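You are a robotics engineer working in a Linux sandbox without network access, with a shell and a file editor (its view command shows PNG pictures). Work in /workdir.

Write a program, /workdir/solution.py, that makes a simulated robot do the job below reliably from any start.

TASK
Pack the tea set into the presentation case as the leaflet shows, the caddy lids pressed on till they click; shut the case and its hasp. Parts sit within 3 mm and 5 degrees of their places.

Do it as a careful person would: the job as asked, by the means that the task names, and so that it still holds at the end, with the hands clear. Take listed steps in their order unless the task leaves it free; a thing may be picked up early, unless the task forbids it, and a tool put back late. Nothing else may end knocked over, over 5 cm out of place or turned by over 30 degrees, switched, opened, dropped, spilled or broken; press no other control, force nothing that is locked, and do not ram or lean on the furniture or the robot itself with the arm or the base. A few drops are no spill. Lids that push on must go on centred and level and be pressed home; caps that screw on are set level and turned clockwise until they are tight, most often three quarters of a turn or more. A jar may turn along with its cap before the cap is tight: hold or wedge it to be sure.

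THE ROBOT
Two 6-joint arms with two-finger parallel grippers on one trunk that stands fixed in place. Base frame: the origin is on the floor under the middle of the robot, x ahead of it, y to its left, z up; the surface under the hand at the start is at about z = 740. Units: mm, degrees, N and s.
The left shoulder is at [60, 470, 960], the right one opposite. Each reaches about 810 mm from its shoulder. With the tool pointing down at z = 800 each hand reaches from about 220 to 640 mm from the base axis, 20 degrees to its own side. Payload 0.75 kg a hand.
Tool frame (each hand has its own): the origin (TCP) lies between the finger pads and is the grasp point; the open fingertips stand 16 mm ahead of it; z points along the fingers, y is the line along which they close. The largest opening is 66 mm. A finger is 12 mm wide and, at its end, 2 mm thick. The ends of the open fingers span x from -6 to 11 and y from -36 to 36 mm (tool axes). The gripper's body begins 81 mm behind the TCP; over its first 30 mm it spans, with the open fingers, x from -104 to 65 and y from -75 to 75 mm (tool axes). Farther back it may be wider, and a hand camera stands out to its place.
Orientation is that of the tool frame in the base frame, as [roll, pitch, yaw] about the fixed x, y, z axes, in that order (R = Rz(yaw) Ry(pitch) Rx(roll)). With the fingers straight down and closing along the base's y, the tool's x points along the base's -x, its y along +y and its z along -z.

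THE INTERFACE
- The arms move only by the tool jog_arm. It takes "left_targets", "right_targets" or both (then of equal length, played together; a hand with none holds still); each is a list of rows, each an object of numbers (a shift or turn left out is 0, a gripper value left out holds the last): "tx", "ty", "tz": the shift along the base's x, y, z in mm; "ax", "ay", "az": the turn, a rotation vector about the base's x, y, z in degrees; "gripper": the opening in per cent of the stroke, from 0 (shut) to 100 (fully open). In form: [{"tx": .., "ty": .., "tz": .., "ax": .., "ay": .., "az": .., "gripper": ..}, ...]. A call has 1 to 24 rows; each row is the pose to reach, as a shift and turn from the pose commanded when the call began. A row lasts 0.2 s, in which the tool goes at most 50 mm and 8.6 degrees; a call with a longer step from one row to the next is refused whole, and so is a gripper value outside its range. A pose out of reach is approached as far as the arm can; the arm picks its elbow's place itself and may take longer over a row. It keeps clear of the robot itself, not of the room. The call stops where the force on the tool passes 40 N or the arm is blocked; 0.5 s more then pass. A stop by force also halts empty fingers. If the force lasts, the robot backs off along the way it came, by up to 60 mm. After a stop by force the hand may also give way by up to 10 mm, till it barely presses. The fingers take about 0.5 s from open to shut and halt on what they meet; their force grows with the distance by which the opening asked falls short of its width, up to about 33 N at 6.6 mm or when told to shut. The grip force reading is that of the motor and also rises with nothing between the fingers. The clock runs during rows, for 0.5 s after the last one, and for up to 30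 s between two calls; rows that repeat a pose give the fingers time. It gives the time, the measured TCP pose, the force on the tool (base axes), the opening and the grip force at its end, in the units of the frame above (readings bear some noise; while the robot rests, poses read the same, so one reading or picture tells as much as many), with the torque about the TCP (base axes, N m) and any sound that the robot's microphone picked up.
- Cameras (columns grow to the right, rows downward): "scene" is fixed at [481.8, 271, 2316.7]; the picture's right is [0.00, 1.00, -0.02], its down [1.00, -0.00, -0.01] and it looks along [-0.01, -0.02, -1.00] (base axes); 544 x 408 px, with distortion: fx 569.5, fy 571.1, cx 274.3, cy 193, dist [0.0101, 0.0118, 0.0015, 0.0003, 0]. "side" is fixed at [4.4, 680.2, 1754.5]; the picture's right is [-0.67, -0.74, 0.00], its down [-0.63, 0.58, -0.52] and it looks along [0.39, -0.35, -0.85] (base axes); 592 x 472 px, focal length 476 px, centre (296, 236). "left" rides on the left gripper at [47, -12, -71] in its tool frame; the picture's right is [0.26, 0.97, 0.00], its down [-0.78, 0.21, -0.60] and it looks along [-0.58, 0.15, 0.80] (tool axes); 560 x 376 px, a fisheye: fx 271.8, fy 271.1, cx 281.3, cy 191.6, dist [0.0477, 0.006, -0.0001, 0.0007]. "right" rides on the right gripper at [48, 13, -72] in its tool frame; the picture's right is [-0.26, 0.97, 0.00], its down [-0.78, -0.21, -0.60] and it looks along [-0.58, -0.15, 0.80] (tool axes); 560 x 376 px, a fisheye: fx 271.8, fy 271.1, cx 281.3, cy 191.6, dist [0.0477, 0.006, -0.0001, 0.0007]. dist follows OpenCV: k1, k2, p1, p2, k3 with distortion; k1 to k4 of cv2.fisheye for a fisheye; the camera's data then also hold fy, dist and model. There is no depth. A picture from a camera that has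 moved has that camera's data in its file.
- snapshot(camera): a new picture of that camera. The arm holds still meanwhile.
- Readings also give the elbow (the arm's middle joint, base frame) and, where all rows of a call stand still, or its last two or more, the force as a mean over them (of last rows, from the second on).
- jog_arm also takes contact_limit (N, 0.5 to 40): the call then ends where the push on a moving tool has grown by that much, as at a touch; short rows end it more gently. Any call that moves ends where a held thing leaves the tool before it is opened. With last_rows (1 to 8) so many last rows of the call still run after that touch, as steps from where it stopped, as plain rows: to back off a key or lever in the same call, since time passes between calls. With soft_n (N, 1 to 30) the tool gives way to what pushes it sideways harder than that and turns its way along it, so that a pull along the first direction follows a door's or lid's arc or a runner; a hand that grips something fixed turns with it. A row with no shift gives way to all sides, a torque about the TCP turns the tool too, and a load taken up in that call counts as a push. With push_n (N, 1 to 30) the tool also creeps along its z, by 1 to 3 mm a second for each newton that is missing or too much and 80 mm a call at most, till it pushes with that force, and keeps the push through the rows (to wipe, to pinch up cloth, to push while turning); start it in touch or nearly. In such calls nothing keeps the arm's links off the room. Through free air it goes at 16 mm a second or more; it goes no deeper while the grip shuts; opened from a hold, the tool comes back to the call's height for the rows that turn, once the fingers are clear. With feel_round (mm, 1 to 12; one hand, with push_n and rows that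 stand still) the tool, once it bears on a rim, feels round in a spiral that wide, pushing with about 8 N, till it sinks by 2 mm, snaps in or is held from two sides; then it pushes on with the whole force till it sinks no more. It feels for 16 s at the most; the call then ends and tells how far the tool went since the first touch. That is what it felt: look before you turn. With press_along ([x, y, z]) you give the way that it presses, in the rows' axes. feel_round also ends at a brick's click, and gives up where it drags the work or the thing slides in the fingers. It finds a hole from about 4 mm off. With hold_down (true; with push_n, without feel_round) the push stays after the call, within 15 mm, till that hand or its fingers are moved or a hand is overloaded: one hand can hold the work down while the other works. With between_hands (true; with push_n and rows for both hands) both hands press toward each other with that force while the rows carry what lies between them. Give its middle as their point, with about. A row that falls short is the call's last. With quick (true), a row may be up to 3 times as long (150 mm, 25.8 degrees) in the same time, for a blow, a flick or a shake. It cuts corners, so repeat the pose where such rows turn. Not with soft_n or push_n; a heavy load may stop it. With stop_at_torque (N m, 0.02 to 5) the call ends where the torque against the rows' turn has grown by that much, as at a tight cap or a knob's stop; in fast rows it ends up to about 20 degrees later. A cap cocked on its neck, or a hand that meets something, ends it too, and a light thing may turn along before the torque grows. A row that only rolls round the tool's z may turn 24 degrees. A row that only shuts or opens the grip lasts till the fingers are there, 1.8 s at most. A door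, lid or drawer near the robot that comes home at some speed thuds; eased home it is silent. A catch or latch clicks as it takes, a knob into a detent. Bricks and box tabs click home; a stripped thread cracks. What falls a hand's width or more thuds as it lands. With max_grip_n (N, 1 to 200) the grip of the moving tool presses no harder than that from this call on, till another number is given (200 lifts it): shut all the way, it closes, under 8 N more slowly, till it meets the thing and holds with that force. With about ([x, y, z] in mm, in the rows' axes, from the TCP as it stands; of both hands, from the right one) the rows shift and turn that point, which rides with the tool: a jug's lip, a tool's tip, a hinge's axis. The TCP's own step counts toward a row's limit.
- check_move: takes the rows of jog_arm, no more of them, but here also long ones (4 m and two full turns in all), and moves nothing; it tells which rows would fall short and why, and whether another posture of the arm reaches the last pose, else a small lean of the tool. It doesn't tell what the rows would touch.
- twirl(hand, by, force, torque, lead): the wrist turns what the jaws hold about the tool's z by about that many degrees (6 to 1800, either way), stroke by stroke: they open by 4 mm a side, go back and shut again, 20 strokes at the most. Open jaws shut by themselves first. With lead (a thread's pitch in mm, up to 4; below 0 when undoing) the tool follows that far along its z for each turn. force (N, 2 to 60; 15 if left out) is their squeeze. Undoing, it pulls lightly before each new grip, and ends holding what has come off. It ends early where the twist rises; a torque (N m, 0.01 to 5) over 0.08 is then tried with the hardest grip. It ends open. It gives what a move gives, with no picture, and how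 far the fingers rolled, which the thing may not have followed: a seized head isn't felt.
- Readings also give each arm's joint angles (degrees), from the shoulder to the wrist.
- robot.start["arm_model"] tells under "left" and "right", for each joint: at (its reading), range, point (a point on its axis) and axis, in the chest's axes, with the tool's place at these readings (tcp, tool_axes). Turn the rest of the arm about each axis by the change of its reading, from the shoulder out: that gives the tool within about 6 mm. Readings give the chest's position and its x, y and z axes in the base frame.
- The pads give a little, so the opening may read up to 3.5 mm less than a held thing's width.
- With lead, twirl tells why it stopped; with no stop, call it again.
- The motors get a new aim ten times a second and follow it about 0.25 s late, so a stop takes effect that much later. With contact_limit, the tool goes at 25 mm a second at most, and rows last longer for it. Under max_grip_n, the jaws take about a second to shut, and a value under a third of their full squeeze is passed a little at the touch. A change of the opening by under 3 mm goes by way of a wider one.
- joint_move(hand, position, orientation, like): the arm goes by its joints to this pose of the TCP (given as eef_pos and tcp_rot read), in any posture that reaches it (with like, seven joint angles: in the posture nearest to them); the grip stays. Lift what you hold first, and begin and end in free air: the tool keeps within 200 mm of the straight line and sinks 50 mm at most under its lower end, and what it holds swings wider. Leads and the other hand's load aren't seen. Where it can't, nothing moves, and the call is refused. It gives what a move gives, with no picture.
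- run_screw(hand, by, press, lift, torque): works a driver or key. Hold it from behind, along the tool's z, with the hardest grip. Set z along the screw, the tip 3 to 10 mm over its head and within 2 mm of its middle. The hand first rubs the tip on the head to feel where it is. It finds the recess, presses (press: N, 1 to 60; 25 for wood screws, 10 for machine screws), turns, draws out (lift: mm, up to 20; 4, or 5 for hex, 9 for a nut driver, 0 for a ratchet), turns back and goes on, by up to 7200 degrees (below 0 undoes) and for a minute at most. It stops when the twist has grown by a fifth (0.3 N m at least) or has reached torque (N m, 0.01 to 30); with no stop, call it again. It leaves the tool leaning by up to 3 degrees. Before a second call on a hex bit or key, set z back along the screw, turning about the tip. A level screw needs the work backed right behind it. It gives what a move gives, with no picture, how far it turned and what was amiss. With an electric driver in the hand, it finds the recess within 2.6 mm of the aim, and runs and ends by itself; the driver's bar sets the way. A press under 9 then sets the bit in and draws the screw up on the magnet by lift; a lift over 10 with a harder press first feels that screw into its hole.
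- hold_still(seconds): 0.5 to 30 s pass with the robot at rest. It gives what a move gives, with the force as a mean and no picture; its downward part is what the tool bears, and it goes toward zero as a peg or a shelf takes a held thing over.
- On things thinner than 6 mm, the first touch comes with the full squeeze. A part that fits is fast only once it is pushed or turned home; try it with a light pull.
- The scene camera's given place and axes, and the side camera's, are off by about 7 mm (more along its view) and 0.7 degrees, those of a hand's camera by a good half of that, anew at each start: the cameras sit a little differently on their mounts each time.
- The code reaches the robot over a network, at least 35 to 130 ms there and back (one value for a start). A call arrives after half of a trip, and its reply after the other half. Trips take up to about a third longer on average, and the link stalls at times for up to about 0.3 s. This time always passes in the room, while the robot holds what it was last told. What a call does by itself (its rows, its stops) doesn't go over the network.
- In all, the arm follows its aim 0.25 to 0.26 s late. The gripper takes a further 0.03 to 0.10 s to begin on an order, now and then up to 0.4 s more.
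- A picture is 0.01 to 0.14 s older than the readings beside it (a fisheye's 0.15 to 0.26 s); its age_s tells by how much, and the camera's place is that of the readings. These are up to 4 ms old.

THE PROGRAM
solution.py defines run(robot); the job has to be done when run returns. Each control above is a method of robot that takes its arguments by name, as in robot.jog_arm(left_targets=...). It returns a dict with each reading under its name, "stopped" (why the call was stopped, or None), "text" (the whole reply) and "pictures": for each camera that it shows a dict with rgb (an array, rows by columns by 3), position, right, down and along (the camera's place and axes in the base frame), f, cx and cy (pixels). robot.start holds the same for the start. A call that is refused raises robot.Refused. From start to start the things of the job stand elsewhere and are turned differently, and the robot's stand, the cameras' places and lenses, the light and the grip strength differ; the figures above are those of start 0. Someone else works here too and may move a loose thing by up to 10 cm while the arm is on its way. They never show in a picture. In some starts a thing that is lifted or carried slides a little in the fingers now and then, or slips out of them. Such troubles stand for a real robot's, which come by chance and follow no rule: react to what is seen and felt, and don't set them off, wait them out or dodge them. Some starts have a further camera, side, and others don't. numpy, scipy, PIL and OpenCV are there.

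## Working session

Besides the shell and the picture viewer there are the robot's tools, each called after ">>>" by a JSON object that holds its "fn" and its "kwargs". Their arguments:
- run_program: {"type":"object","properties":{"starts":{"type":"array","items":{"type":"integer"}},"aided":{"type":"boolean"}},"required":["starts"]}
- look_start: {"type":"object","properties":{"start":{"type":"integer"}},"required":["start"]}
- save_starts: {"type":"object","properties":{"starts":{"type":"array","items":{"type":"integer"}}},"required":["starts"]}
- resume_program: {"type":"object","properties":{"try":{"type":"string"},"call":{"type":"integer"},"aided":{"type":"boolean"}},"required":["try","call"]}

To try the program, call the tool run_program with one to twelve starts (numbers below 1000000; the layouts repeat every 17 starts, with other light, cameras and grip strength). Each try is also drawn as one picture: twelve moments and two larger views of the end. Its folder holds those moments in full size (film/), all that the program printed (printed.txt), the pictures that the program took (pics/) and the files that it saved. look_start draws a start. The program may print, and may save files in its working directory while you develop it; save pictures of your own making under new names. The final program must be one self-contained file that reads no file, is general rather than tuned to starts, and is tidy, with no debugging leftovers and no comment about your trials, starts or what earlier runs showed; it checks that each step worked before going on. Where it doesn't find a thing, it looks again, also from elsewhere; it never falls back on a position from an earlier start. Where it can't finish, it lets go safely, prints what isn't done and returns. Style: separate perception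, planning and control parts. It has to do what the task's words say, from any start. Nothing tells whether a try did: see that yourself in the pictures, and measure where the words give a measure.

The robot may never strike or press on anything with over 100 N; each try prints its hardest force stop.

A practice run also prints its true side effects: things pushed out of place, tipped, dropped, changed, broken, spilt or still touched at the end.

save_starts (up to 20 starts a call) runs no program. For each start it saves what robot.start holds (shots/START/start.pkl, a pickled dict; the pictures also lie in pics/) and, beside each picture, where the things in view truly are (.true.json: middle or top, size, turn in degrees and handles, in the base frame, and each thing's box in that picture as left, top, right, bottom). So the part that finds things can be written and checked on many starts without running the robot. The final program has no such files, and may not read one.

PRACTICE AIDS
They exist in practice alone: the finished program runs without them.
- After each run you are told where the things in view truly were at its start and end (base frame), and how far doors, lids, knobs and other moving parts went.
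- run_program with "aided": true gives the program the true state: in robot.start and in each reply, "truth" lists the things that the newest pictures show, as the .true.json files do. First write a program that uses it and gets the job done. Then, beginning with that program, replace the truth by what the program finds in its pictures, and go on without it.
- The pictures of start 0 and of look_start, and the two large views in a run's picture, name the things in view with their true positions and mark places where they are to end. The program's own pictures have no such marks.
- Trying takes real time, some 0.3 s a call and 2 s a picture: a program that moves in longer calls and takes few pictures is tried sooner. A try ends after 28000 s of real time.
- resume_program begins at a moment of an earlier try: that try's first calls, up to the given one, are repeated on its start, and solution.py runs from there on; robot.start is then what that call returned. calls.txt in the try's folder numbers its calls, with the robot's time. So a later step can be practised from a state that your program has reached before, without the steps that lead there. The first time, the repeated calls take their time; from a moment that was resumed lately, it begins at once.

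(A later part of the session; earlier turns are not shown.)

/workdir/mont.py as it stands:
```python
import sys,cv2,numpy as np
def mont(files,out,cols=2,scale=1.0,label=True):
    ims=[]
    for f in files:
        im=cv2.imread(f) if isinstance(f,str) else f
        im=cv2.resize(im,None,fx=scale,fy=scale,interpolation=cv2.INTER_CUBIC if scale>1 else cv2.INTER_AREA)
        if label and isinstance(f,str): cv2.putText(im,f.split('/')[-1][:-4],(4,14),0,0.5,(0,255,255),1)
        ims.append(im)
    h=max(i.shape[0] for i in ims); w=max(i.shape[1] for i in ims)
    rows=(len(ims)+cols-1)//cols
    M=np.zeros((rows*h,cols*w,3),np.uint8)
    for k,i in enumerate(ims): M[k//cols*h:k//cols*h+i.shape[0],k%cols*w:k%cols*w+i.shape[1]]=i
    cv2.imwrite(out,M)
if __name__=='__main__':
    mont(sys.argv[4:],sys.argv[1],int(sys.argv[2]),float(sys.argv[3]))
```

View /workdir/v/a.png

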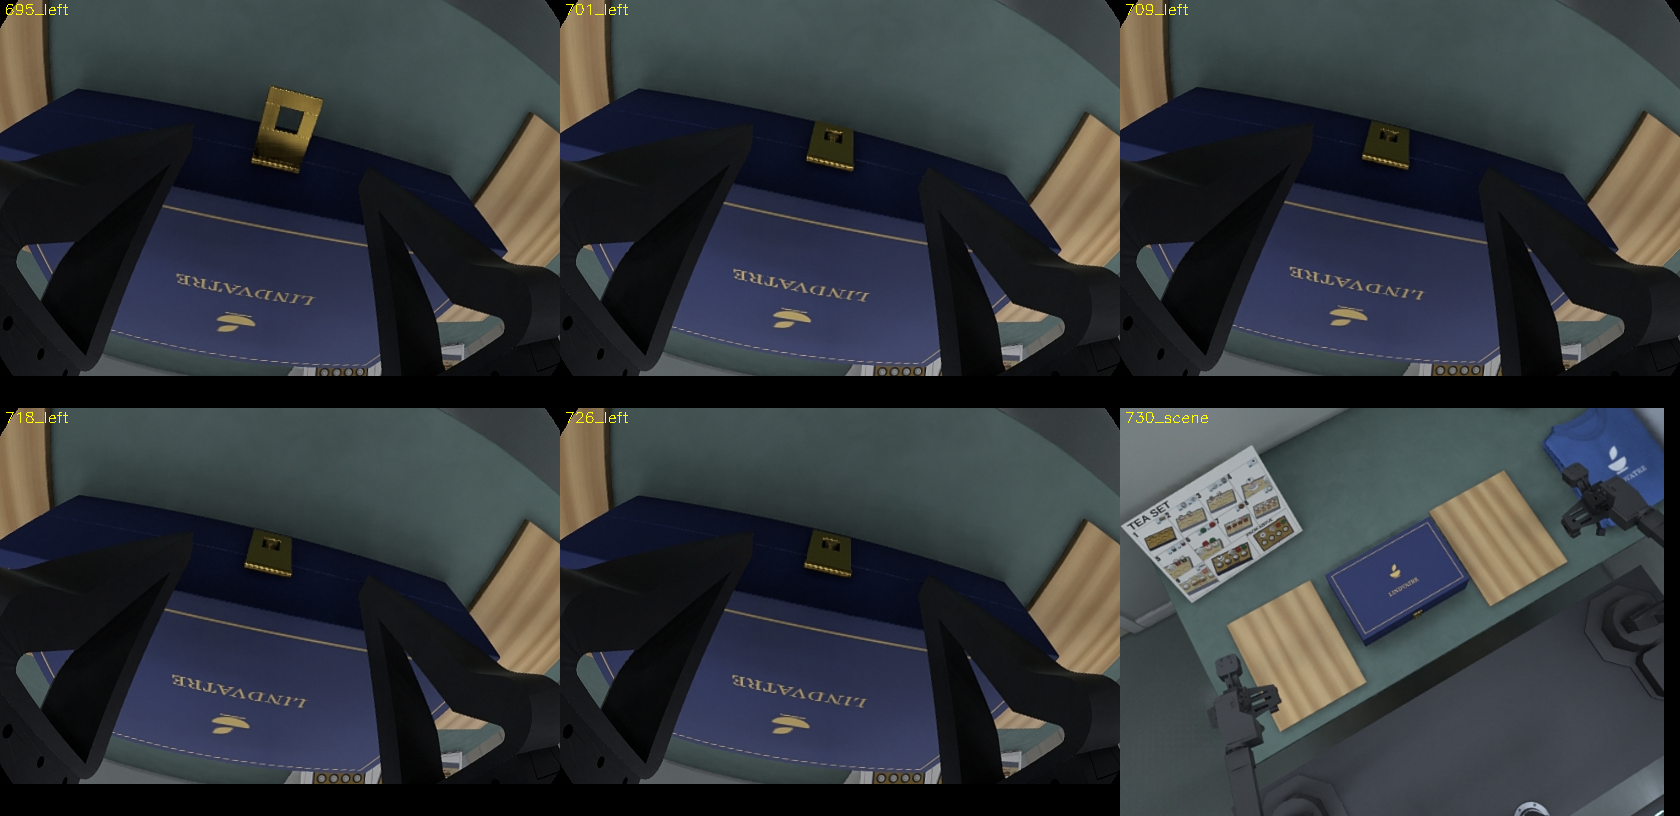

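```bash
cd /workdir && cat > exp/hz.py <<'E'
import sys,glob,cv2,numpy as np
sys.path.insert(0,'/workdir')
from mont import mont
ims=[]
for r in sorted(glob.glob('/workdir/runs/%s_start*'%sys.argv[1])):
    if r.endswith('157'): continue
    fs=sorted(glob.glob(r+'/pics/*_left.png')+glob.glob(r+'/pics/*_right.png'))
    im=cv2.imread(fs[-1])
    c=im[90:210,210:350]
    c=cv2.resize(np.clip(c*1.8,0,255).astype(np.uint8),None,fx=3,fy=3,interpolation=cv2.INTER_CUBIC)
    cv2.putText(c,r.split('start')[1]+' '+fs[-1].split('/')[-1],(4,18),0,.6,(0,255,255),2); ims.append(c)
mont(ims,'/workdir/v/a.png',4,1)
E
./py exp/hz.py 060; P=runs/060_start157/pics; ls $P/*.png | tail -22; ./py mont.py v/b.png 3 1 $(ls $P/*.png | tail -16 | head -8) $(ls $P/*scene.png | tail -1); cat exp/chk.py
```

```text
runs/060_start157/pics/122_left.png
runs/060_start157/pics/133_scene.png
runs/060_start157/pics/135_left.png
runs/060_start157/pics/137_left.png
runs/060_start157/pics/145_left.png
runs/060_start157/pics/147_left.png
runs/060_start157/pics/155_left.png
runs/060_start157/pics/160_left.png
runs/060_start157/pics/163_left.png
runs/060_start157/pics/167_left.png
runs/060_start157/pics/171_left.png
runs/060_start157/pics/174_left.png
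runs/060_start157/pics/178_left.png
runs/060_start157/pics/180_left.png
runs/060_start157/pics/185_left.png
runs/060_start157/pics/188_left.png
runs/060_start157/pics/192_left.png
runs/060_start157/pics/195_left.png
runs/060_start157/pics/199_left.png
runs/060_start157/pics/202_left.png
runs/060_start157/pics/204_left.png
runs/060_start157/pics/210_scene.png
"ends typed in as: start cx cy yaw; x y z; ..."
import sys,numpy as np
W=np.array([(-89,51.8),(12.2,51.8),(73.2,51.8),(125.3,51.8),(-111,-25.3),(-37,-25.3),(37,-25.3),(111,-25.3),(0,-75.3)])+(0,3.3)
N={774:'pot',785:'inf',808:'plid',777:'pit',801:'sieve',781:'caddy',805:'clid',779:'saucer',793:'cup',782:'scoop'}
for line in sys.stdin:
    if not line.strip(): continue
    f=[list(map(float,s.split())) for s in line.split(';')]; s,cx,cy,yaw=f[0]; P=np.array(f[1:]); best=None
    for dy in np.arange(-.5,.51,.1):
      for dx in (-.4,0,.4):
       for dz in (-.4,0,.4):
        a=np.radians(yaw+dy); R=np.array([[np.cos(a),-np.sin(a)],[np.sin(a),np.cos(a)]]); Q=(P[:,:2]-(cx+dx,cy+dz))@R
        Q[P[:,2]==774,0]+=1.3
        d=np.linalg.norm(Q[:,None]-W,axis=2).min(1)
        if best is None or (d**2).sum()<(best**2).sum(): best=d
    o=np.argsort(-best)[:3]; print(int(s),[(N.get(int(P[i,2]),'Z?%d'%P[i,2]),round(best[i],1)) for i in o],[int(z) for z in P[:,2] if int(z) not in N])
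```

View /workdir/v/a.png

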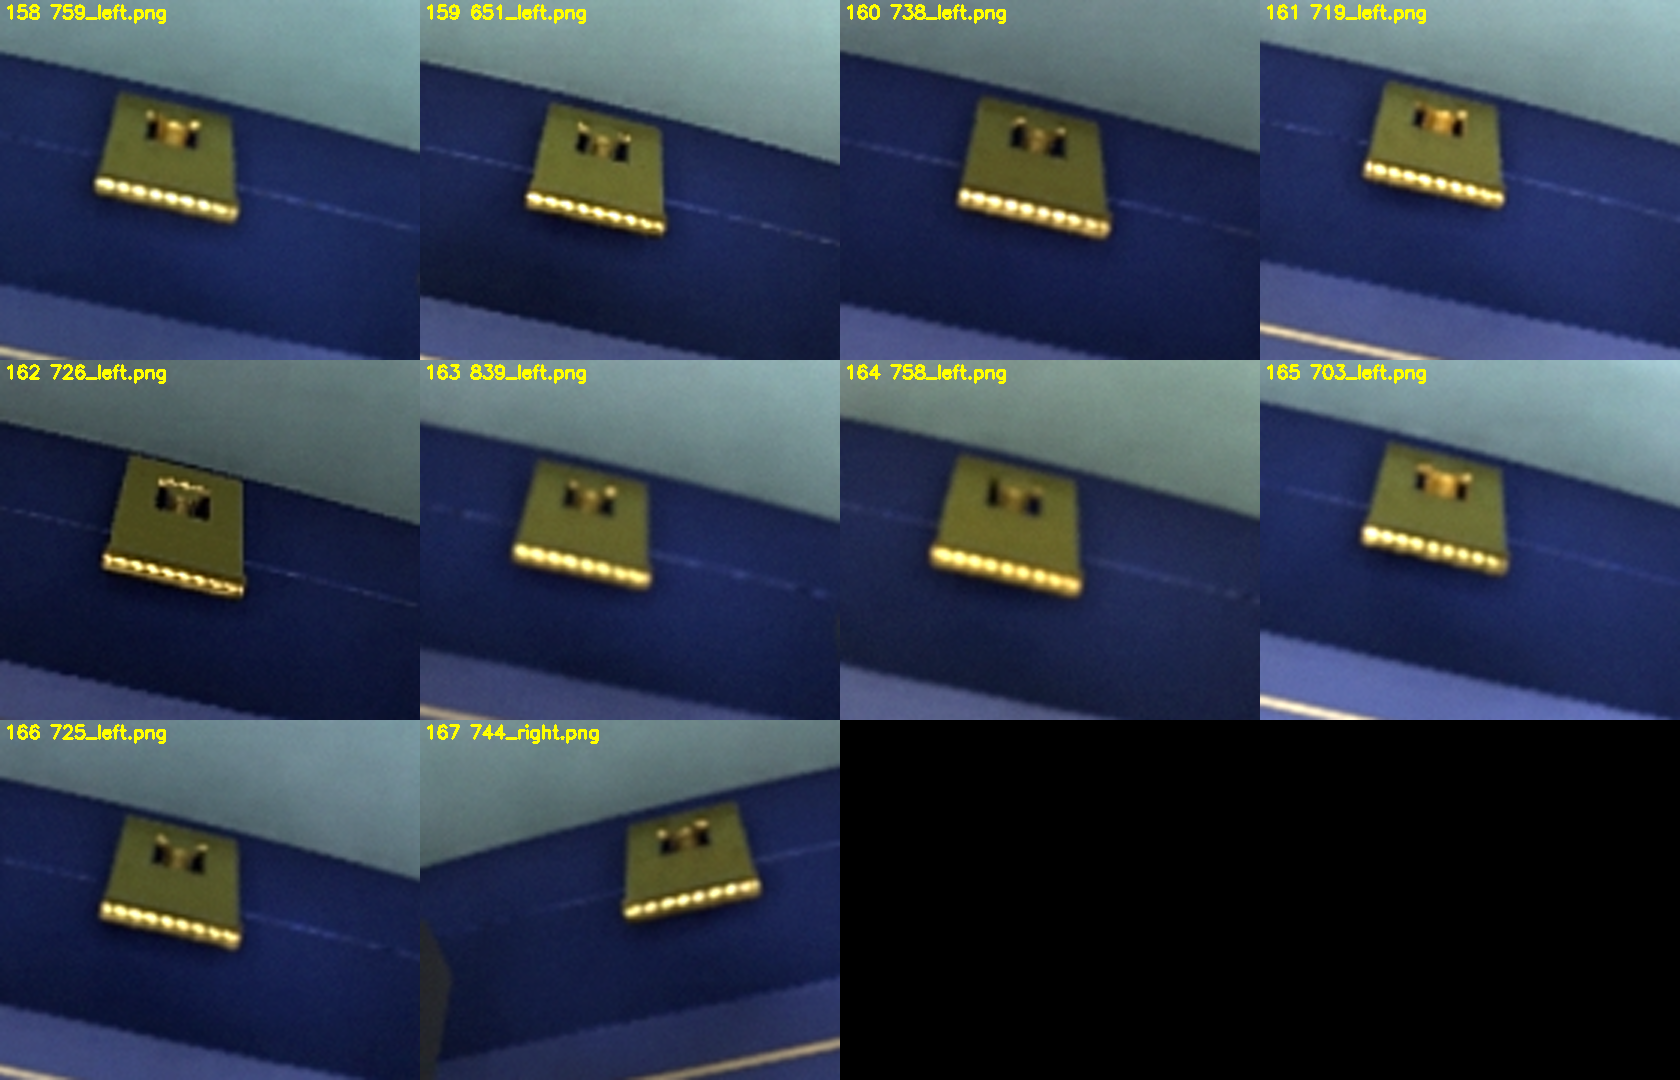

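View /workdir/v/b.png

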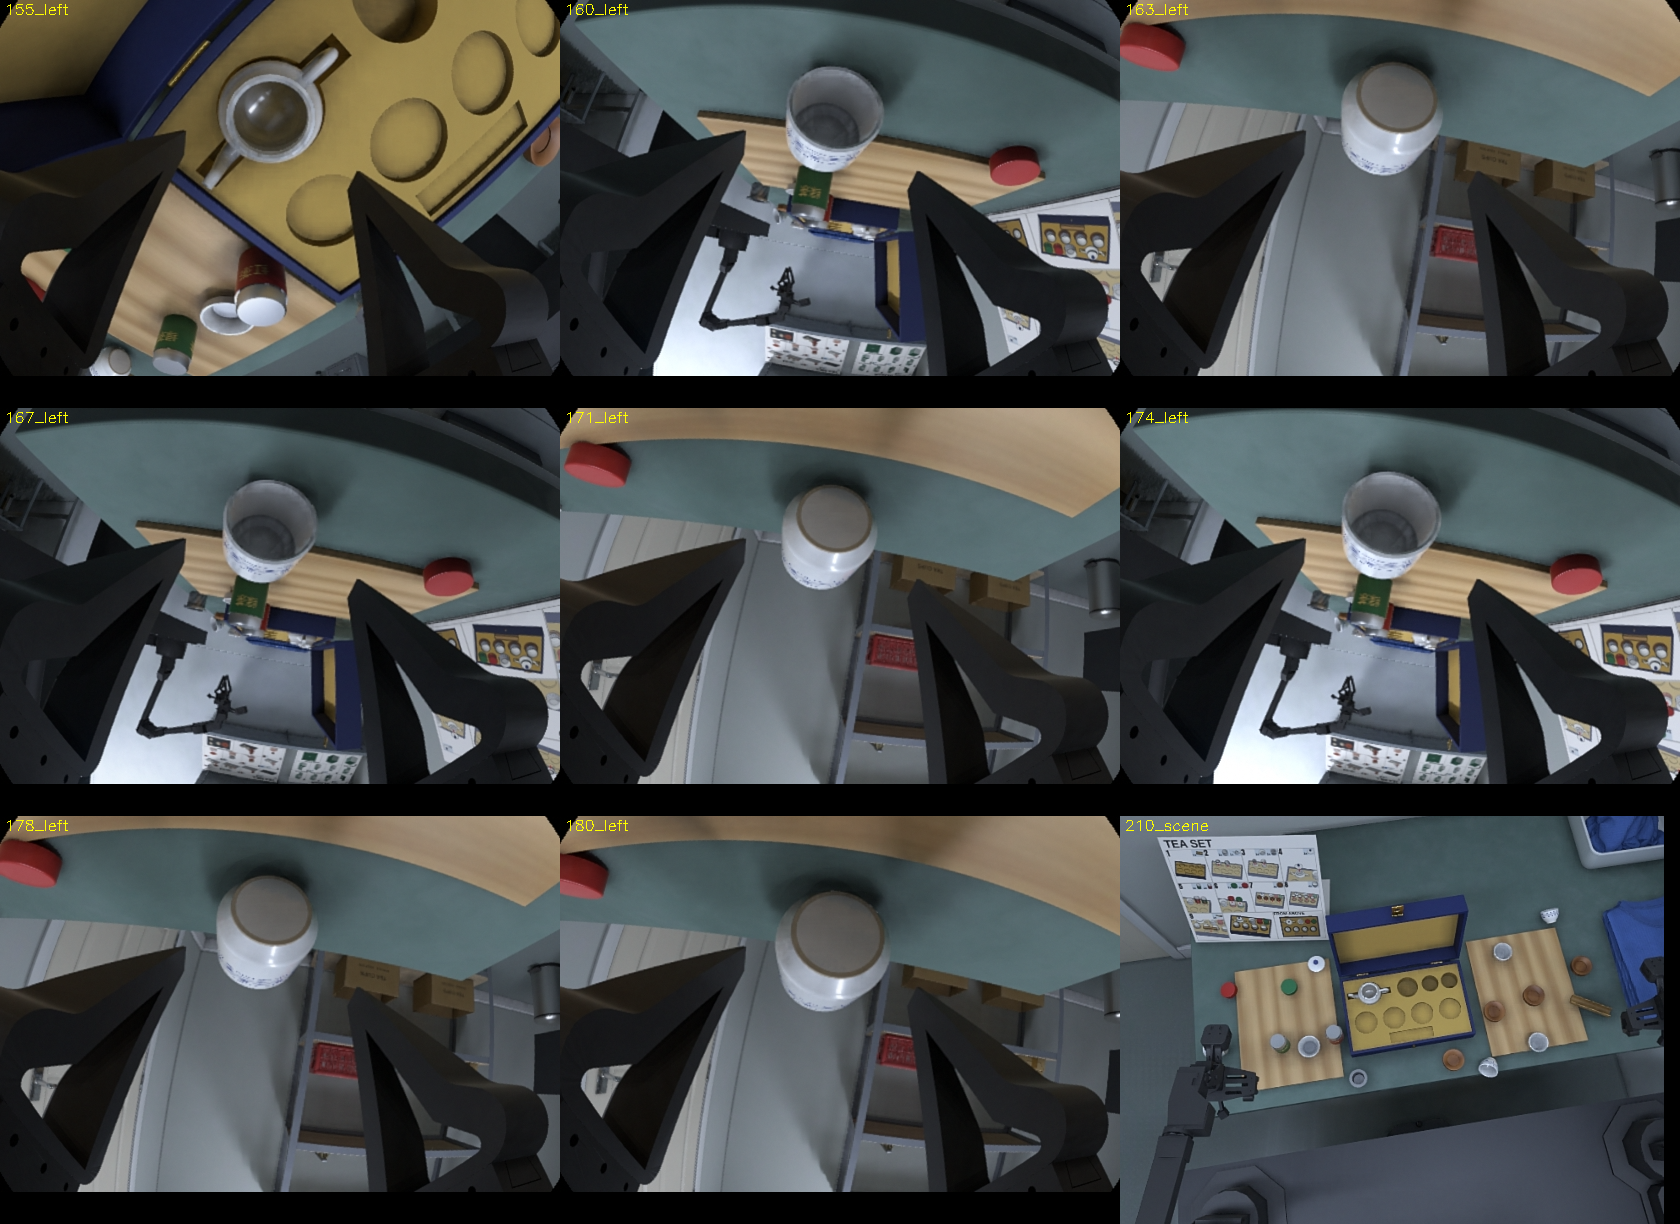

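```bash
cd /workdir && cat src/o_handle.py; cat src/n_rig.py
```

```text
# ======================================================================
# Control: taking parts and setting them down
# ======================================================================

GENTLE_GRIP, LIGHT_GRIP, FIRM_GRIP, FULL_GRIP = 5.0, 12.0, 32.0, 200.0
GRIP_FORCES = {TEAPOT: 20.0, PITCHER: 20.0, **dict.fromkeys((RED_CADDY, GREEN_CADDY) + CADDY_LIDS, FIRM_GRIP)}
DELICATE = (INFUSER, SIEVE, CUP)  # they need no squeeze while they hang upright
BLOCKED = 3.8  # a load that stays so far above where it is sent rests on something


class Handler:
    """Carries parts, one leg at a time."""

    def __init__(self, rig):
        self.rig, self.world, self.eyes = rig, rig.world, rig.eyes
        self.refusals = dict.fromkeys(PLACES, 0)  # how often a part has been found sitting badly there
        self.clicked = set()  # the places at which a lid has clicked

    def carry(self, part, leg):
        if self.take(part, leg):
            self.put(leg.arm, leg.target)

    def take(self, part, leg):
        """Picks the part up, unless a close look shows that the grasp has to be planned anew."""
        arm, shape, grip = leg.arm, part.shape, part.grip
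        ahead = apply(inverse(leg.grasp), shape.body)
        clear = min(21.0 - ahead[np.abs(ahead[:, 0]) < 16.0, 2].min(), HOVER)
        self.rig.travel(arm, backed_off(part.T @ leg.grasp, HOVER), grip.opening(OPEN_PLAY))
        if not self.is_in_place(part, leg):
            return False
        arm.follow([backed_off(part.T @ leg.grasp, clear)], rest=2)
        if not self.is_in_place(part, leg):
            arm.back_off(HOVER - clear)
            return False
        if not arm.reach_in(part.T @ leg.grasp, clear):
            arm.shunned.append(part.T @ leg.grasp)
            raise Lost(part, 'cannot be reached as it was seen')
        force = GRIP_FORCES.get(shape, LIGHT_GRIP)
        arm.set_gap(0.0, max_grip_n=force)
        say('   grip', arm.miss(part.T @ leg.grasp), 'gap', arm.gap, 'width', grip.width)  #DEV
        if not grip.width - 6.0 < arm.gap < grip.width + 3.0:
            raise Lost(part, 'is not between the fingers')
        hold = inverse(arm.pose) @ part.T
        hold[1, 3] -= apply(hold, UP * grip.height)[1]
        sunk = max(float(self.world.ground(part.middle)) - part.T[2, 3], 0.0) if part.tilt < 35 else 0.0
        arm.carry(part, hold)
        arm.clicked = False
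        if shape in DELICATE and part.tilt < 10.0:
            force = GENTLE_GRIP
        arm.follow([shifted(arm.pose, UP * (LIFT + sunk))], CREEP, free=False, max_grip_n=force)
        say('   lifted gap', arm.gap, 'force', self.rig.robot.last[arm.side + '_finger_force'])  #DEV
        return True

    def is_in_place(self, part, leg):
        """Looks at the part, and tells whether it is near enough to where it was for its grasp to stay good."""
        shape, view = part.shape, self.eyes.look(leg.arm)
        seen = see_again(self.world, view, part)
        dev_view('hover', view, seen, part)  #DEV
        if seen.merit < SEEN:
            raise Lost(part, 'is not where it was')
        if shape.round:
            seen.T = pose(seen.T[:3, 3], turn_onto(part.T[:3, 2], seen.T[:3, 2]) @ part.T[:3, :3])
        change, part.T = difference(seen.T, part.T), seen.T
        return norm(change[:3]) < 7.0 and norm(change[3:]) < 9.0 and leg.arm.linkage.solve(part.T @ leg.grasp)[1] > 0.0

    def put(self, arm, target):
        """Sets the arm's load down at the target; tells the world where it has come to rest."""
        for _ in range(6):
            seat = self.line_up(arm, target)
            if self.enter(arm, seat, target) and self.bring_home(arm, seat, target):
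                return self.let_go(arm, target, seat)
            self.world.calibration.loosen('case', (2.0, 2.0, 0.7))
            arm.follow([shifted(seat, UP * (target.entry + 10.0))], CREEP, free=False)
        raise Trouble('the %s does not go into its place' % arm.load.shape.name)

    def aim(self, arm, target):
        """The tool's pose with the load on the target, as a function that follows what further looks reveal."""
        part, world = arm.load, self.world
        target = world.target_at(target.place) if target.place else target
        risks, poses = LegPlanner(self.rig, part).place_risks(arm, target, inverse(arm.hold)[None], 8.0)
        say('   put risk %.2f' % risks.min())  #DEV
        if not np.isfinite(risks.min()):
            raise Trouble('the %s cannot be set down as it is held' % part.shape.name)
        risks = risks[:, 0] * np.where(are_alike(poses[:, 0], arm.pose), 0.5, 1.0)
        rest = poses[risks.argmin(), 0] @ arm.hold
        in_case = inverse(world.case) @ rest
        return lambda: (world.case @ in_case if target.place else rest) @ inverse(arm.hold)

    def line_up(self, arm, target):
        """Brings the load just over the target; gives the tool's pose with the load seated."""
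        seat, part = self.aim(arm, target), arm.load
        for looks in range(7):
            before = seat()
            off = difference(before, arm.pose)
            near = norm(off[:2]) < 25.0 and norm(off[3:]) < 8.0
            if near:
                arm.follow([shifted(before, UP * (target.entry + 8.0))], CREEP, rest=2)
            else:
                self.rig.travel(arm, shifted(before, UP * (target.entry + LIFT)))
            hold = arm.hold  #DEV
            view = self.eyes.look(arm)
            dev_view('held', view, part, Part(part.shape, arm.pose @ hold))  #DEV
            if target.place and 'case' in view.astray:
                raise Trouble('the case is not where it was')
            if target.place and part.merit < SEEN:
                raise Trouble('the %s does not sit in the fingers as it should' % part.shape.name)
            change = difference(seat(), before)
            if norm(change[3:]) > 7.0:
                seat = self.aim(arm, target)
            elif not target.place or near and (norm(change[:3]) < 2.5 or looks > 3):
                return seat()
        raise Trouble('the %s cannot be lined up' % part.shape.name)

    def enter(self, arm, seat, target):
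        """Takes the load past the rim of its place; tells whether it has gone in, as far as its height can tell."""
        foot, stop = arm.hold[:3, 3], stop_height(arm, target)
        path = way_in(self.rig, arm, seat, target)
        arm.follow(path[:1], CREEP, rest=2)
        arm.settle(path[0], 0.9 if target.place else 2.5, foot, 4)
        say('   above', arm.miss(path[0], foot), 'stop %.1f' % stop)  #DEV
        if not target.place:
            return True
        arm.follow(path[1:], (2.5, 2.5), free=False, rest=2)
        say('   entered', arm.miss(seat, foot), 'entry', target.entry, 'turn', difference(arm.pose, seat)[3:])  #DEV
        passed = max(target.entry - 4.0, stop + 2.2)
        if arm.height_over(seat) > passed:
            arm.descend(seat, max(target.entry - 9.0, stop - 0.5))
        return arm.height_over(seat) < passed

    def bring_home(self, arm, seat, target):
        """Takes the load the rest of its way down; tells whether it may be let go."""
        if target.place and arm.load.shape in CADDY_LIDS:
            return self.press_home(arm, seat, target.place)
        foot, stop = arm.hold[:3, 3], stop_height(arm, target)
        if target.place and target.place.base and norm(arm.miss(seat, foot)[:2]) > 1.2:
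            arm.settle(shifted(seat, UP * (stop + 3.0)), 0.9, foot, 2)
            say('   centred', arm.miss(seat, foot))  #DEV
        short = arm.height_over(seat) - stop
        if short > 1.5:
            short = arm.descend(seat, stop) - stop
        on_rim = target.place and short > BLOCKED and target.entry - stop - short < 8.0
        if short > 2.0 and not on_rim:
            short = min(arm.descend(seat, stop - min(short, 3.5)) - stop, short)
        return not target.place or short < BLOCKED

    def press_home(self, arm, seat, place):
        """Presses a caddy's lid down ever harder, till it clicks or goes astray; tells whether it has clicked."""
        inward = -bearing(arm.linkage.azimuth(seat[:3, 3]))
        for depth in (1.0, 8.0, 16.0, 25.0, 35.0):
            if not arm.clicked:
                arm.follow([shifted(seat, depth * (0.25 * inward - UP))], (5.0, 4.0), free=False, rest=3)
            miss = arm.miss(seat, arm.hold[:3, 3])
            say('   pressed', depth, miss, arm.force, arm.clicked)  #DEV
            if arm.clicked or norm(miss[:2]) > 5.0 or not -3.5 < miss[2] < (4.5 if depth > 1.0 else 7.0):
                break
        arm.relax()
        self.world.calibration.loosen('case', (2.0, 2.0, 0.7))
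        if arm.clicked:
            self.clicked.add(place)
        return arm.clicked

    def let_go(self, arm, target, seat):
        """Opens the fingers, backs off, and sees how the part has come to rest."""
        part, place, world = arm.load, target.place, self.world
        T, gap = seat @ arm.hold, part.grip.opening(RELEASE_PLAY)
        for _ in range(3):
            arm.set_gap(gap)
            if arm.gap > gap - 3.5:
                break
            say('   wedged', arm.gap, arm.height_over(seat))  #DEV
            arm.set_gap(0.0)
            arm.follow([shifted(arm.pose, 3.0 * UP)], CREEP, free=False, rest=2)
        arm.carry(None, None)
        if not place:
            T = world.dropped(part.shape, pose(T[:3, 3], turn_z(heading(T[:3, 0]))) if T[2, 2] > 0.8 else T)
        part.T, part.place, part.grip = T, place, part.shape.grips[0]
        arm.back_off()
        if place:
            world.calibration.loosen('case', (0.7, 0.7, 0.25))
            return self.judge(part, place, [self.eyes.look(arm)])
        view = self.eyes.look(arm)
        seen = see_again(world, view, part)
        dev_view('left', view, seen, part)  #DEV
        if seen.merit < SEEN:
            raise Lost(part, 'is not seen where it was set down')
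        part.T = seen.T

    def leeway(self, place):
        """It grows with each refusal. Once in, the infuser and a caddy's lid cannot be lifted without their bases."""
        return 4.0 if place.shape in CADDY_LIDS else 2.0 if place.shape is INFUSER else 0.3 * self.refusals[place]

    def judge(self, part, place, views):
        """Takes the part for packed, or leaves it to be set there anew.

        Where the views leave a doubt, it looks from other sides. That a saucer is caught on the rim of its well does
        not show from above.
        """
        world, leeway = self.world, self.leeway(place)
        if part.shape is SAUCER and views and angle_between(views[0].eye - part.top, UP) < SLANTING - 8.0:
            views = views + self.rig.close_looks(part.top, [SLANTING])
        seen = see_packed(world, views, part, place) if views else Part(part.shape, part.T)
        if views: dev_view('left', views[-1], seen, part)  #DEV
        part.place = None
        raised = seen.T[2, 3] - world.seated(seen, place)[2, 3]
        if seen.merit < WELL_SEEN or raised > 2.0 or not world.is_seated(seen, place, leeway):
            views = views + self.rig.close_looks(part.top)
            seen = see_packed(world, views, part, place)
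            dev_view('again', views[-1], seen, part)  #DEV
        if seen.merit < SEEN:
            raise Lost(part, 'is not seen where it was set down')
        if world.is_seated(seen, place, leeway) and (part.shape not in CADDY_LIDS or place in self.clicked):
            part.T, part.place = world.seated(seen, place), place
        else:
            part.T = seen.T
            self.refuse(part, place)

    def refuse(self, part, place):
        """Notes that the part sits badly at the place. A cup that keeps leaning casts doubt on its saucer."""
        part.refused = True
        self.refusals[place] += 1
        self.clicked.discard(place)
        if part.shape is CUP and part.tilt > 3.5 and self.refusals[place] == 2:
            saucer = self.world.packed(place.base)
            saucer.place, saucer.refused = None, False
        elif part.shape is CUP:
            self.world.allow_for(part, place)

    def straighten(self, teapot):
        """Turns the packed teapot back by its neck, if what was put into it has left it askew."""
        rig, world = self.rig, self.world
        for _ in range(3):
            seen = see_packed(world, rig.close_looks(teapot.top), teapot, teapot.place)
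            say('   teapot #%d merit %.2f skew %.1f' % (rig.robot.n, seen.merit, world.skew(seen)))  #DEV
            skew = world.skew(seen)
            if abs(skew) < 2.0:
                return
            arm, grasp = plan_twist(rig, teapot)
            rig.take_hold(arm, grasp, TEAPOT_NECK.grips[0].width, LIGHT_GRIP)
            foot = apply(world.case, teapot.place.T[:3, 3])
            arm.follow([turned_about(arm.pose, foot, turn_z(-1.3 * skew))], (2.0, 1.0), free=False, rest=2)
            arm.set_gap(TEAPOT_NECK.grips[0].opening(RELEASE_PLAY))
            arm.back_off()
            teapot.T = pose(foot, turn_z(heading(seen.T[:3, 0]) - skew))


class Hauler:
    """Slides the case round to face the robot."""

    def __init__(self, rig):
        self.rig, self.world, self.handler = rig, rig.world, Handler(rig)

    def is_done(self):
        if any(part.place for part in self.world.parts): return True  #DEV
        return is_handy(self.world) and not stranded(self.rig, self.world.case)

    def step(self):
        """Moves a part out of the case's way, or the case away from such a part, or else pulls the case onward."""
        way, blockers = way_round(self.world)
        blockers += [part for part in stranded(self.rig, self.world.case if is_handy(self.world) else way[-1])
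                     if part not in blockers]
        say(' way', [(*T[:2, 3].round().tolist(), round(heading(T[:3, 0]))) for T in way[::4]], [p.shape.name for p in blockers])  #DEV

        def keep_out(points, radius):
            clearances = [case_clearance(way, points + UP * height).min(0) for height in (10.0, 55.0)]
            return np.min(clearances, 0) < radius + 26.0

        if blockers:
            legs = {part: LegPlanner(self.rig, part).fetch(keep_out) for part in blockers}
            part = min(blockers, key=lambda part: legs[part].risk if legs[part] else np.inf)
            leg, aside = legs[part], way_aside(self.world, part)
            if leg and (leg.risk < RISKY or len(aside) < 3):
                return self.handler.carry(part, leg)
            if len(aside) > 2:
                way = aside
        self.pull(way)

    def pull(self, way):
        haul, world = plan_haul(self.rig, way), self.world
        arm = haul.arm
        say(' haul', arm.side, haul.width, haul.grasp[:2, 3], 'lean %.0f' % lean_of(haul.grasp), len(haul.way), '%.2f' % haul.merit)  #DEV
        self.rig.take_hold(arm, haul.grasp, haul.width, FULL_GRIP)
        grasp, before = inverse(world.case) @ arm.pose, world.landmarks()
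        goal = haul.way[-1] @ grasp
        arm.follow(haul.way @ grasp, (12.0, 3.0), free=False, rest=2)
        say('   pulled', difference(arm.pose, goal), arm.gap)  #DEV
        lag = np.clip(difference(goal, arm.pose) * vec(1, 1, 0, 0, 0, 1), -12.0, 12.0)
        arm.follow([moved(goal, 1.6 * lag)], (6.0, 2.0), free=False, rest=2)
        say('   pulled', difference(arm.pose, goal), arm.gap)  #DEV
        arm.relax()
        world.calibration.set_landmark('case', arm.pose @ inverse(grasp))
        world.follow(before)
        case = world.case  #DEV
        arm.set_gap(haul.width + OPEN_PLAY)
        arm.back_off()
        self.rig.get_bearings()
        say('   case', world.case[:2, 3], heading(world.case[:3, 0]), 'slip', difference(world.case, case))  #DEV


SLANTING = 46.0  # degrees from the upright at which a view shows a part's tilt well


class Rig:
    """Both arms, with their cameras, in the world."""

    def __init__(self, robot):
        self.robot = robot
        self.calibration = Calibration(robot.start, {side: Linkage(robot.start, side) for side in SIDES})
        self.world = World(self.calibration)
        self.eyes = Eyes(robot, self.world)
        self.arms = [Arm(robot, side, self.calibration) for side in SIDES]
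        self.vain_eyes = []  # where the cameras were in searches that have left a part missing

    def other(self, arm):
        return self.arms[arm is self.arms[0]]

    def parking_pose(self, arm):
        middle = self.world.middle[1]
        y = max(middle + 380.0, 430.0) if arm.side == 'left' else max(middle - 480.0, -470.0)
        azimuth = arm.linkage.azimuth(vec(330.0, y, 0.0))
        return pose(arm.linkage.shoulder + 265.0 * bearing(azimuth), tool_axes(azimuth))

    def parked_hand(self, arm):
        return block(*HAND_BOUNDS, self.parking_pose(arm))

    def solids_for(self, arm, but=()):
        """All that the arm has to keep clear of, the other hand as it is parked included."""
        return self.world.solids(but) + [self.parked_hand(self.other(arm))]

    def admits(self, arm, poses, room):
        """Which poses leave so much room to the arm with its hand open, and are like none that it has failed at."""
        good = arm_room(arm.linkage, poses, hand_balls(FULL_GAP), self.solids_for(arm)) > room
        good &= arm.linkage.solve(poses)[1] > 8.0
        for T in arm.shunned:
            good &= ~are_alike(poses, T)
        return good

    def is_parked(self, arm):
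        return norm(arm.miss(self.parking_pose(arm))) < 30.0

    def park(self, arm):
        if not self.is_parked(arm):
            solids = self.world.solids([arm.load]) + [block(*HAND_BOUNDS, self.other(arm).pose)]
            self._go(arm, self.parking_pose(arm), solids, None if arm.load else FULL_GAP)

    def park_both(self):
        for arm in self.arms:
            self.park(arm)

    def travel(self, arm, goal, gap=None):
        """Takes the hand and its load to a pose, after the other one has made way."""
        self.park(self.other(arm))
        self._go(arm, goal, self.solids_for(arm, [arm.load]), gap)

    def _go(self, arm, goal, solids, gap):
        """Follows a route; if it can be, a load stays well over the table."""
        over_table = self.world.edge + 70.0 if arm.load else -np.inf
        limits = [(20.0, over_table), (12.0, over_table)] + [(12.0, -np.inf)] * bool(arm.load) + [(5.0, -np.inf)]
        routes = (plan_route(arm.linkage, arm.pose, goal, arm.balls(gap or 0.0), solids, *limit) for limit in limits)
        route = next(filter(None, routes), None)
        if not route or arm.follow(route, rest=2, gap=gap)['stopped'] or arm.settle(goal, 12.0, tries=1) > 15.0:
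            arm.shunned.append(goal)
            raise Trouble('the %s arm %s' % (arm.side, 'was held up on its way' if route else 'finds no free way'))

    def take_hold(self, arm, grasp, width, force):
        """Shuts the fingers on the case or on something packed; the grasp is given in the case's frame."""
        world = self.world
        self.travel(arm, backed_off(world.case @ grasp, HOVER), width + OPEN_PLAY)
        self.check_case(arm)
        arm.follow([backed_off(world.case @ grasp, 20.0)], rest=2)
        self.check_case(arm)
        if not arm.reach_in(world.case @ grasp, 20.0):
            raise Trouble('the case cannot be reached as it was seen')
        arm.set_gap(0.0, max_grip_n=force)
        say('   grip', arm.miss(world.case @ grasp), 'gap', arm.gap)  #DEV
        if abs(arm.gap - width) > 6.0:
            raise Trouble('the fingers have missed their hold')

    def check_case(self, arm):
        if 'case' in self.eyes.look(arm).astray:
            raise Trouble('the case is not where it was')

    def get_bearings(self):
        """Moves the hands aside and finds the case and the boards; gives the view from above."""
        world, pictures = self.world, self.robot.start['pictures']
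        if not world.board_names and not world.survey_from_above(self.eyes.overhead(pictures['scene'])):
            raise Trouble('the case or a board is not in sight')
        self.park_both()
        return self.eyes.find_landmarks()

    def take_stock(self):
        """Looks for the parts whose places are not known, and takes closer looks at whatever is in doubt."""
        world = self.world
        world.unknown = []
        views = self.survey(self.busy_points(self.get_bearings()))
        visited = []
        for rounds_left in (3, 2, 1, 0):
            found, doubtful = find_parts(world, views)
            fresh = [spot for spot in doubtful if all(norm(spot - other) > 25.0 for other in visited)]
            unsure = [part for part in found
                      if rounds_left and any(norm((part.middle - spot)[:2]) < 35.0 for spot in fresh)]
            world.parts += [part for part in found if part not in unsure]
            say('  stock', [(p.shape.name, round(p.merit, 2), p.middle.round(), round(p.tilt)) for p in found if p.merit < 0.7 or len(found) < 4], 'unsure', len(unsure), 'spots', len(fresh), 'missing', [s.name for s in world.missing()])  #DEV
            world.unknown = [spot for spot in doubtful if world.missing()
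                             and all(norm((part.middle - spot)[:2]) > 35.0 for part in world.parts)]
            if not world.missing() or not fresh or not rounds_left:
                break
            for spot in fresh[:len(world.missing()) + 1]:
                visited.append(spot)
                views += self.close_looks(spot)
        self.vain_eyes = self.vain_eyes + [view.eye for view in views] if world.missing() else []

    def close_looks(self, spot, slants=(0.0, SLANTING)):
        """Close views of a spot from different sides, as nearly as can be at these angles from the upright."""
        options = []
        for arm in self.arms:
            poses = close_viewpoints(arm.linkage, spot + 10.0 * UP)
            eyes = (poses @ self.calibration.mount(arm.side))[:, :3, 3]
            good = self.admits(arm, poses, 14.0) & ~self.world.behind_case(eyes, spot[None], 10.0)[:, 0]
            options += [(arm, T, unit(eye - spot)) for T, eye in zip(poses[good], eyes[good])]
        views = []
        for slant in slants:
            costs = [abs(angle_between(sight, UP) - slant) + 15.0 * self.is_parked(arm) + 0.1 * lean_of(T)
                     for arm, T, sight in options]
            if options:
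                arm, T, sight = options[np.argmin(costs)]
                options = [option for option in options if angle_between(option[2], sight) > 28.0]
                self.travel(arm, T, FULL_GAP)
                views.append(self.eyes.look(arm))
        return views

    def outlooks(self, arm, points):
        """The poses from which the arm's camera can look down at the table, each with how well it shows each point."""
        poses = viewpoints(arm.linkage)
        poses = poses[self.admits(arm, poses, 25.0)]
        cameras = poses @ self.calibration.mount(arm.side)
        return poses, np.concatenate([sight_quality(self.world, self.eyes.blank[arm.side], cameras[i:i + 100], points)
                                      for i in range(0, len(poses), 100)])

    def acquaint(self, arm):
        """Takes the view that shows most of the landmarks, to learn the arm's errors."""
        world = self.world
        points = np.vstack([apply(T, world.landmark_outline(name, 900.0 * UP).point[::3] + UP)
                            for name, T in world.landmarks().items()])
        poses, qualities = self.outlooks(arm, points)
        self.travel(arm, poses[np.sqrt(qualities).sum(1).argmax()], FULL_GAP)
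        return self.eyes.look(arm)

    def survey(self, points, most=16):
        """Takes views till each point has been shown well twice; gives the views."""
        options = [(arm, T, quality) for arm in self.arms for T, quality in zip(*self.outlooks(arm, points))]
        qualities = np.array([option[2] for option in options])
        places = np.array([T[:3, 3] for _, T, _ in options])
        eyes = np.array([(T @ self.calibration.mount(arm.side))[:3, 3] for arm, T, _ in options])
        for eye in self.vain_eyes:
            qualities[np.linalg.norm(eyes - eye, axis=1) < 70.0] *= 0.5
        chosen, need, enough = [], np.full(len(points), 2.0), max(0.03 * len(points), 1.5)
        while len(chosen) < most:
            gains = np.minimum(qualities, need) @ np.minimum(need, 1.5)
            if gains.max() < enough:
                break
            best = gains.argmax()
            chosen.append(options[best][:2])
            need = np.maximum(need - qualities[best], 0.0)
            nearby = np.linalg.norm(places - places[best], axis=1) < 90.0
            qualities[nearby] *= np.where(qualities[best] > 0.2, 0.2, 1.0)
        views = []
        for arm in sorted(self.arms, key=self.is_parked):
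            poses = [T for owner, T in chosen if owner is arm]
            if not self.world.parts:
                views.append(self.acquaint(arm))
            while poses:
                ways = [norm((arm.linkage.solve(T)[0] - arm.angles) * vec(2, 2, 2, 1, 1, 0.5)) for T in poses]
                T = poses.pop(np.argmin(ways))
                if self.admits(arm, T[None], 12.0)[0]:
                    self.travel(arm, T, FULL_GAP)
                    views.append(self.eyes.look(arm))
        for view in views:
            self.eyes.relocate(view)
        return views

    def busy_points(self, view):
        """Points of the work area in which an overhead view shows neither bare ground nor a known part."""
        chart, world = Chart(view, TABLE_Z + 15.0), self.world
        known = np.zeros_like(view.hidden)
        for hull in world.covers():
            paint_hull(known, view, hull)
        busy = ~among(chart.labels, (TABLE, BOARD)) & (sample(grown(known, 2), view.project(chart.points)) == 0)
        busy = cv2.dilate(cv2.morphologyEx(np.uint8(busy), cv2.MORPH_OPEN, np.ones((3, 3))), np.ones((5, 5)))
        points = chart.points[::5, ::5][busy[::5, ::5] > 0]
        points = points[world.in_work_area(points) & ~world.over_case(points, 15.0)]
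        in_case = apply(world.case, [(x, y, INSERT_TOP) for x in range(-140, 141, 35) for y in range(-80, 81, 40)])
        return np.vstack([points, in_case]) if world.parts else points
```

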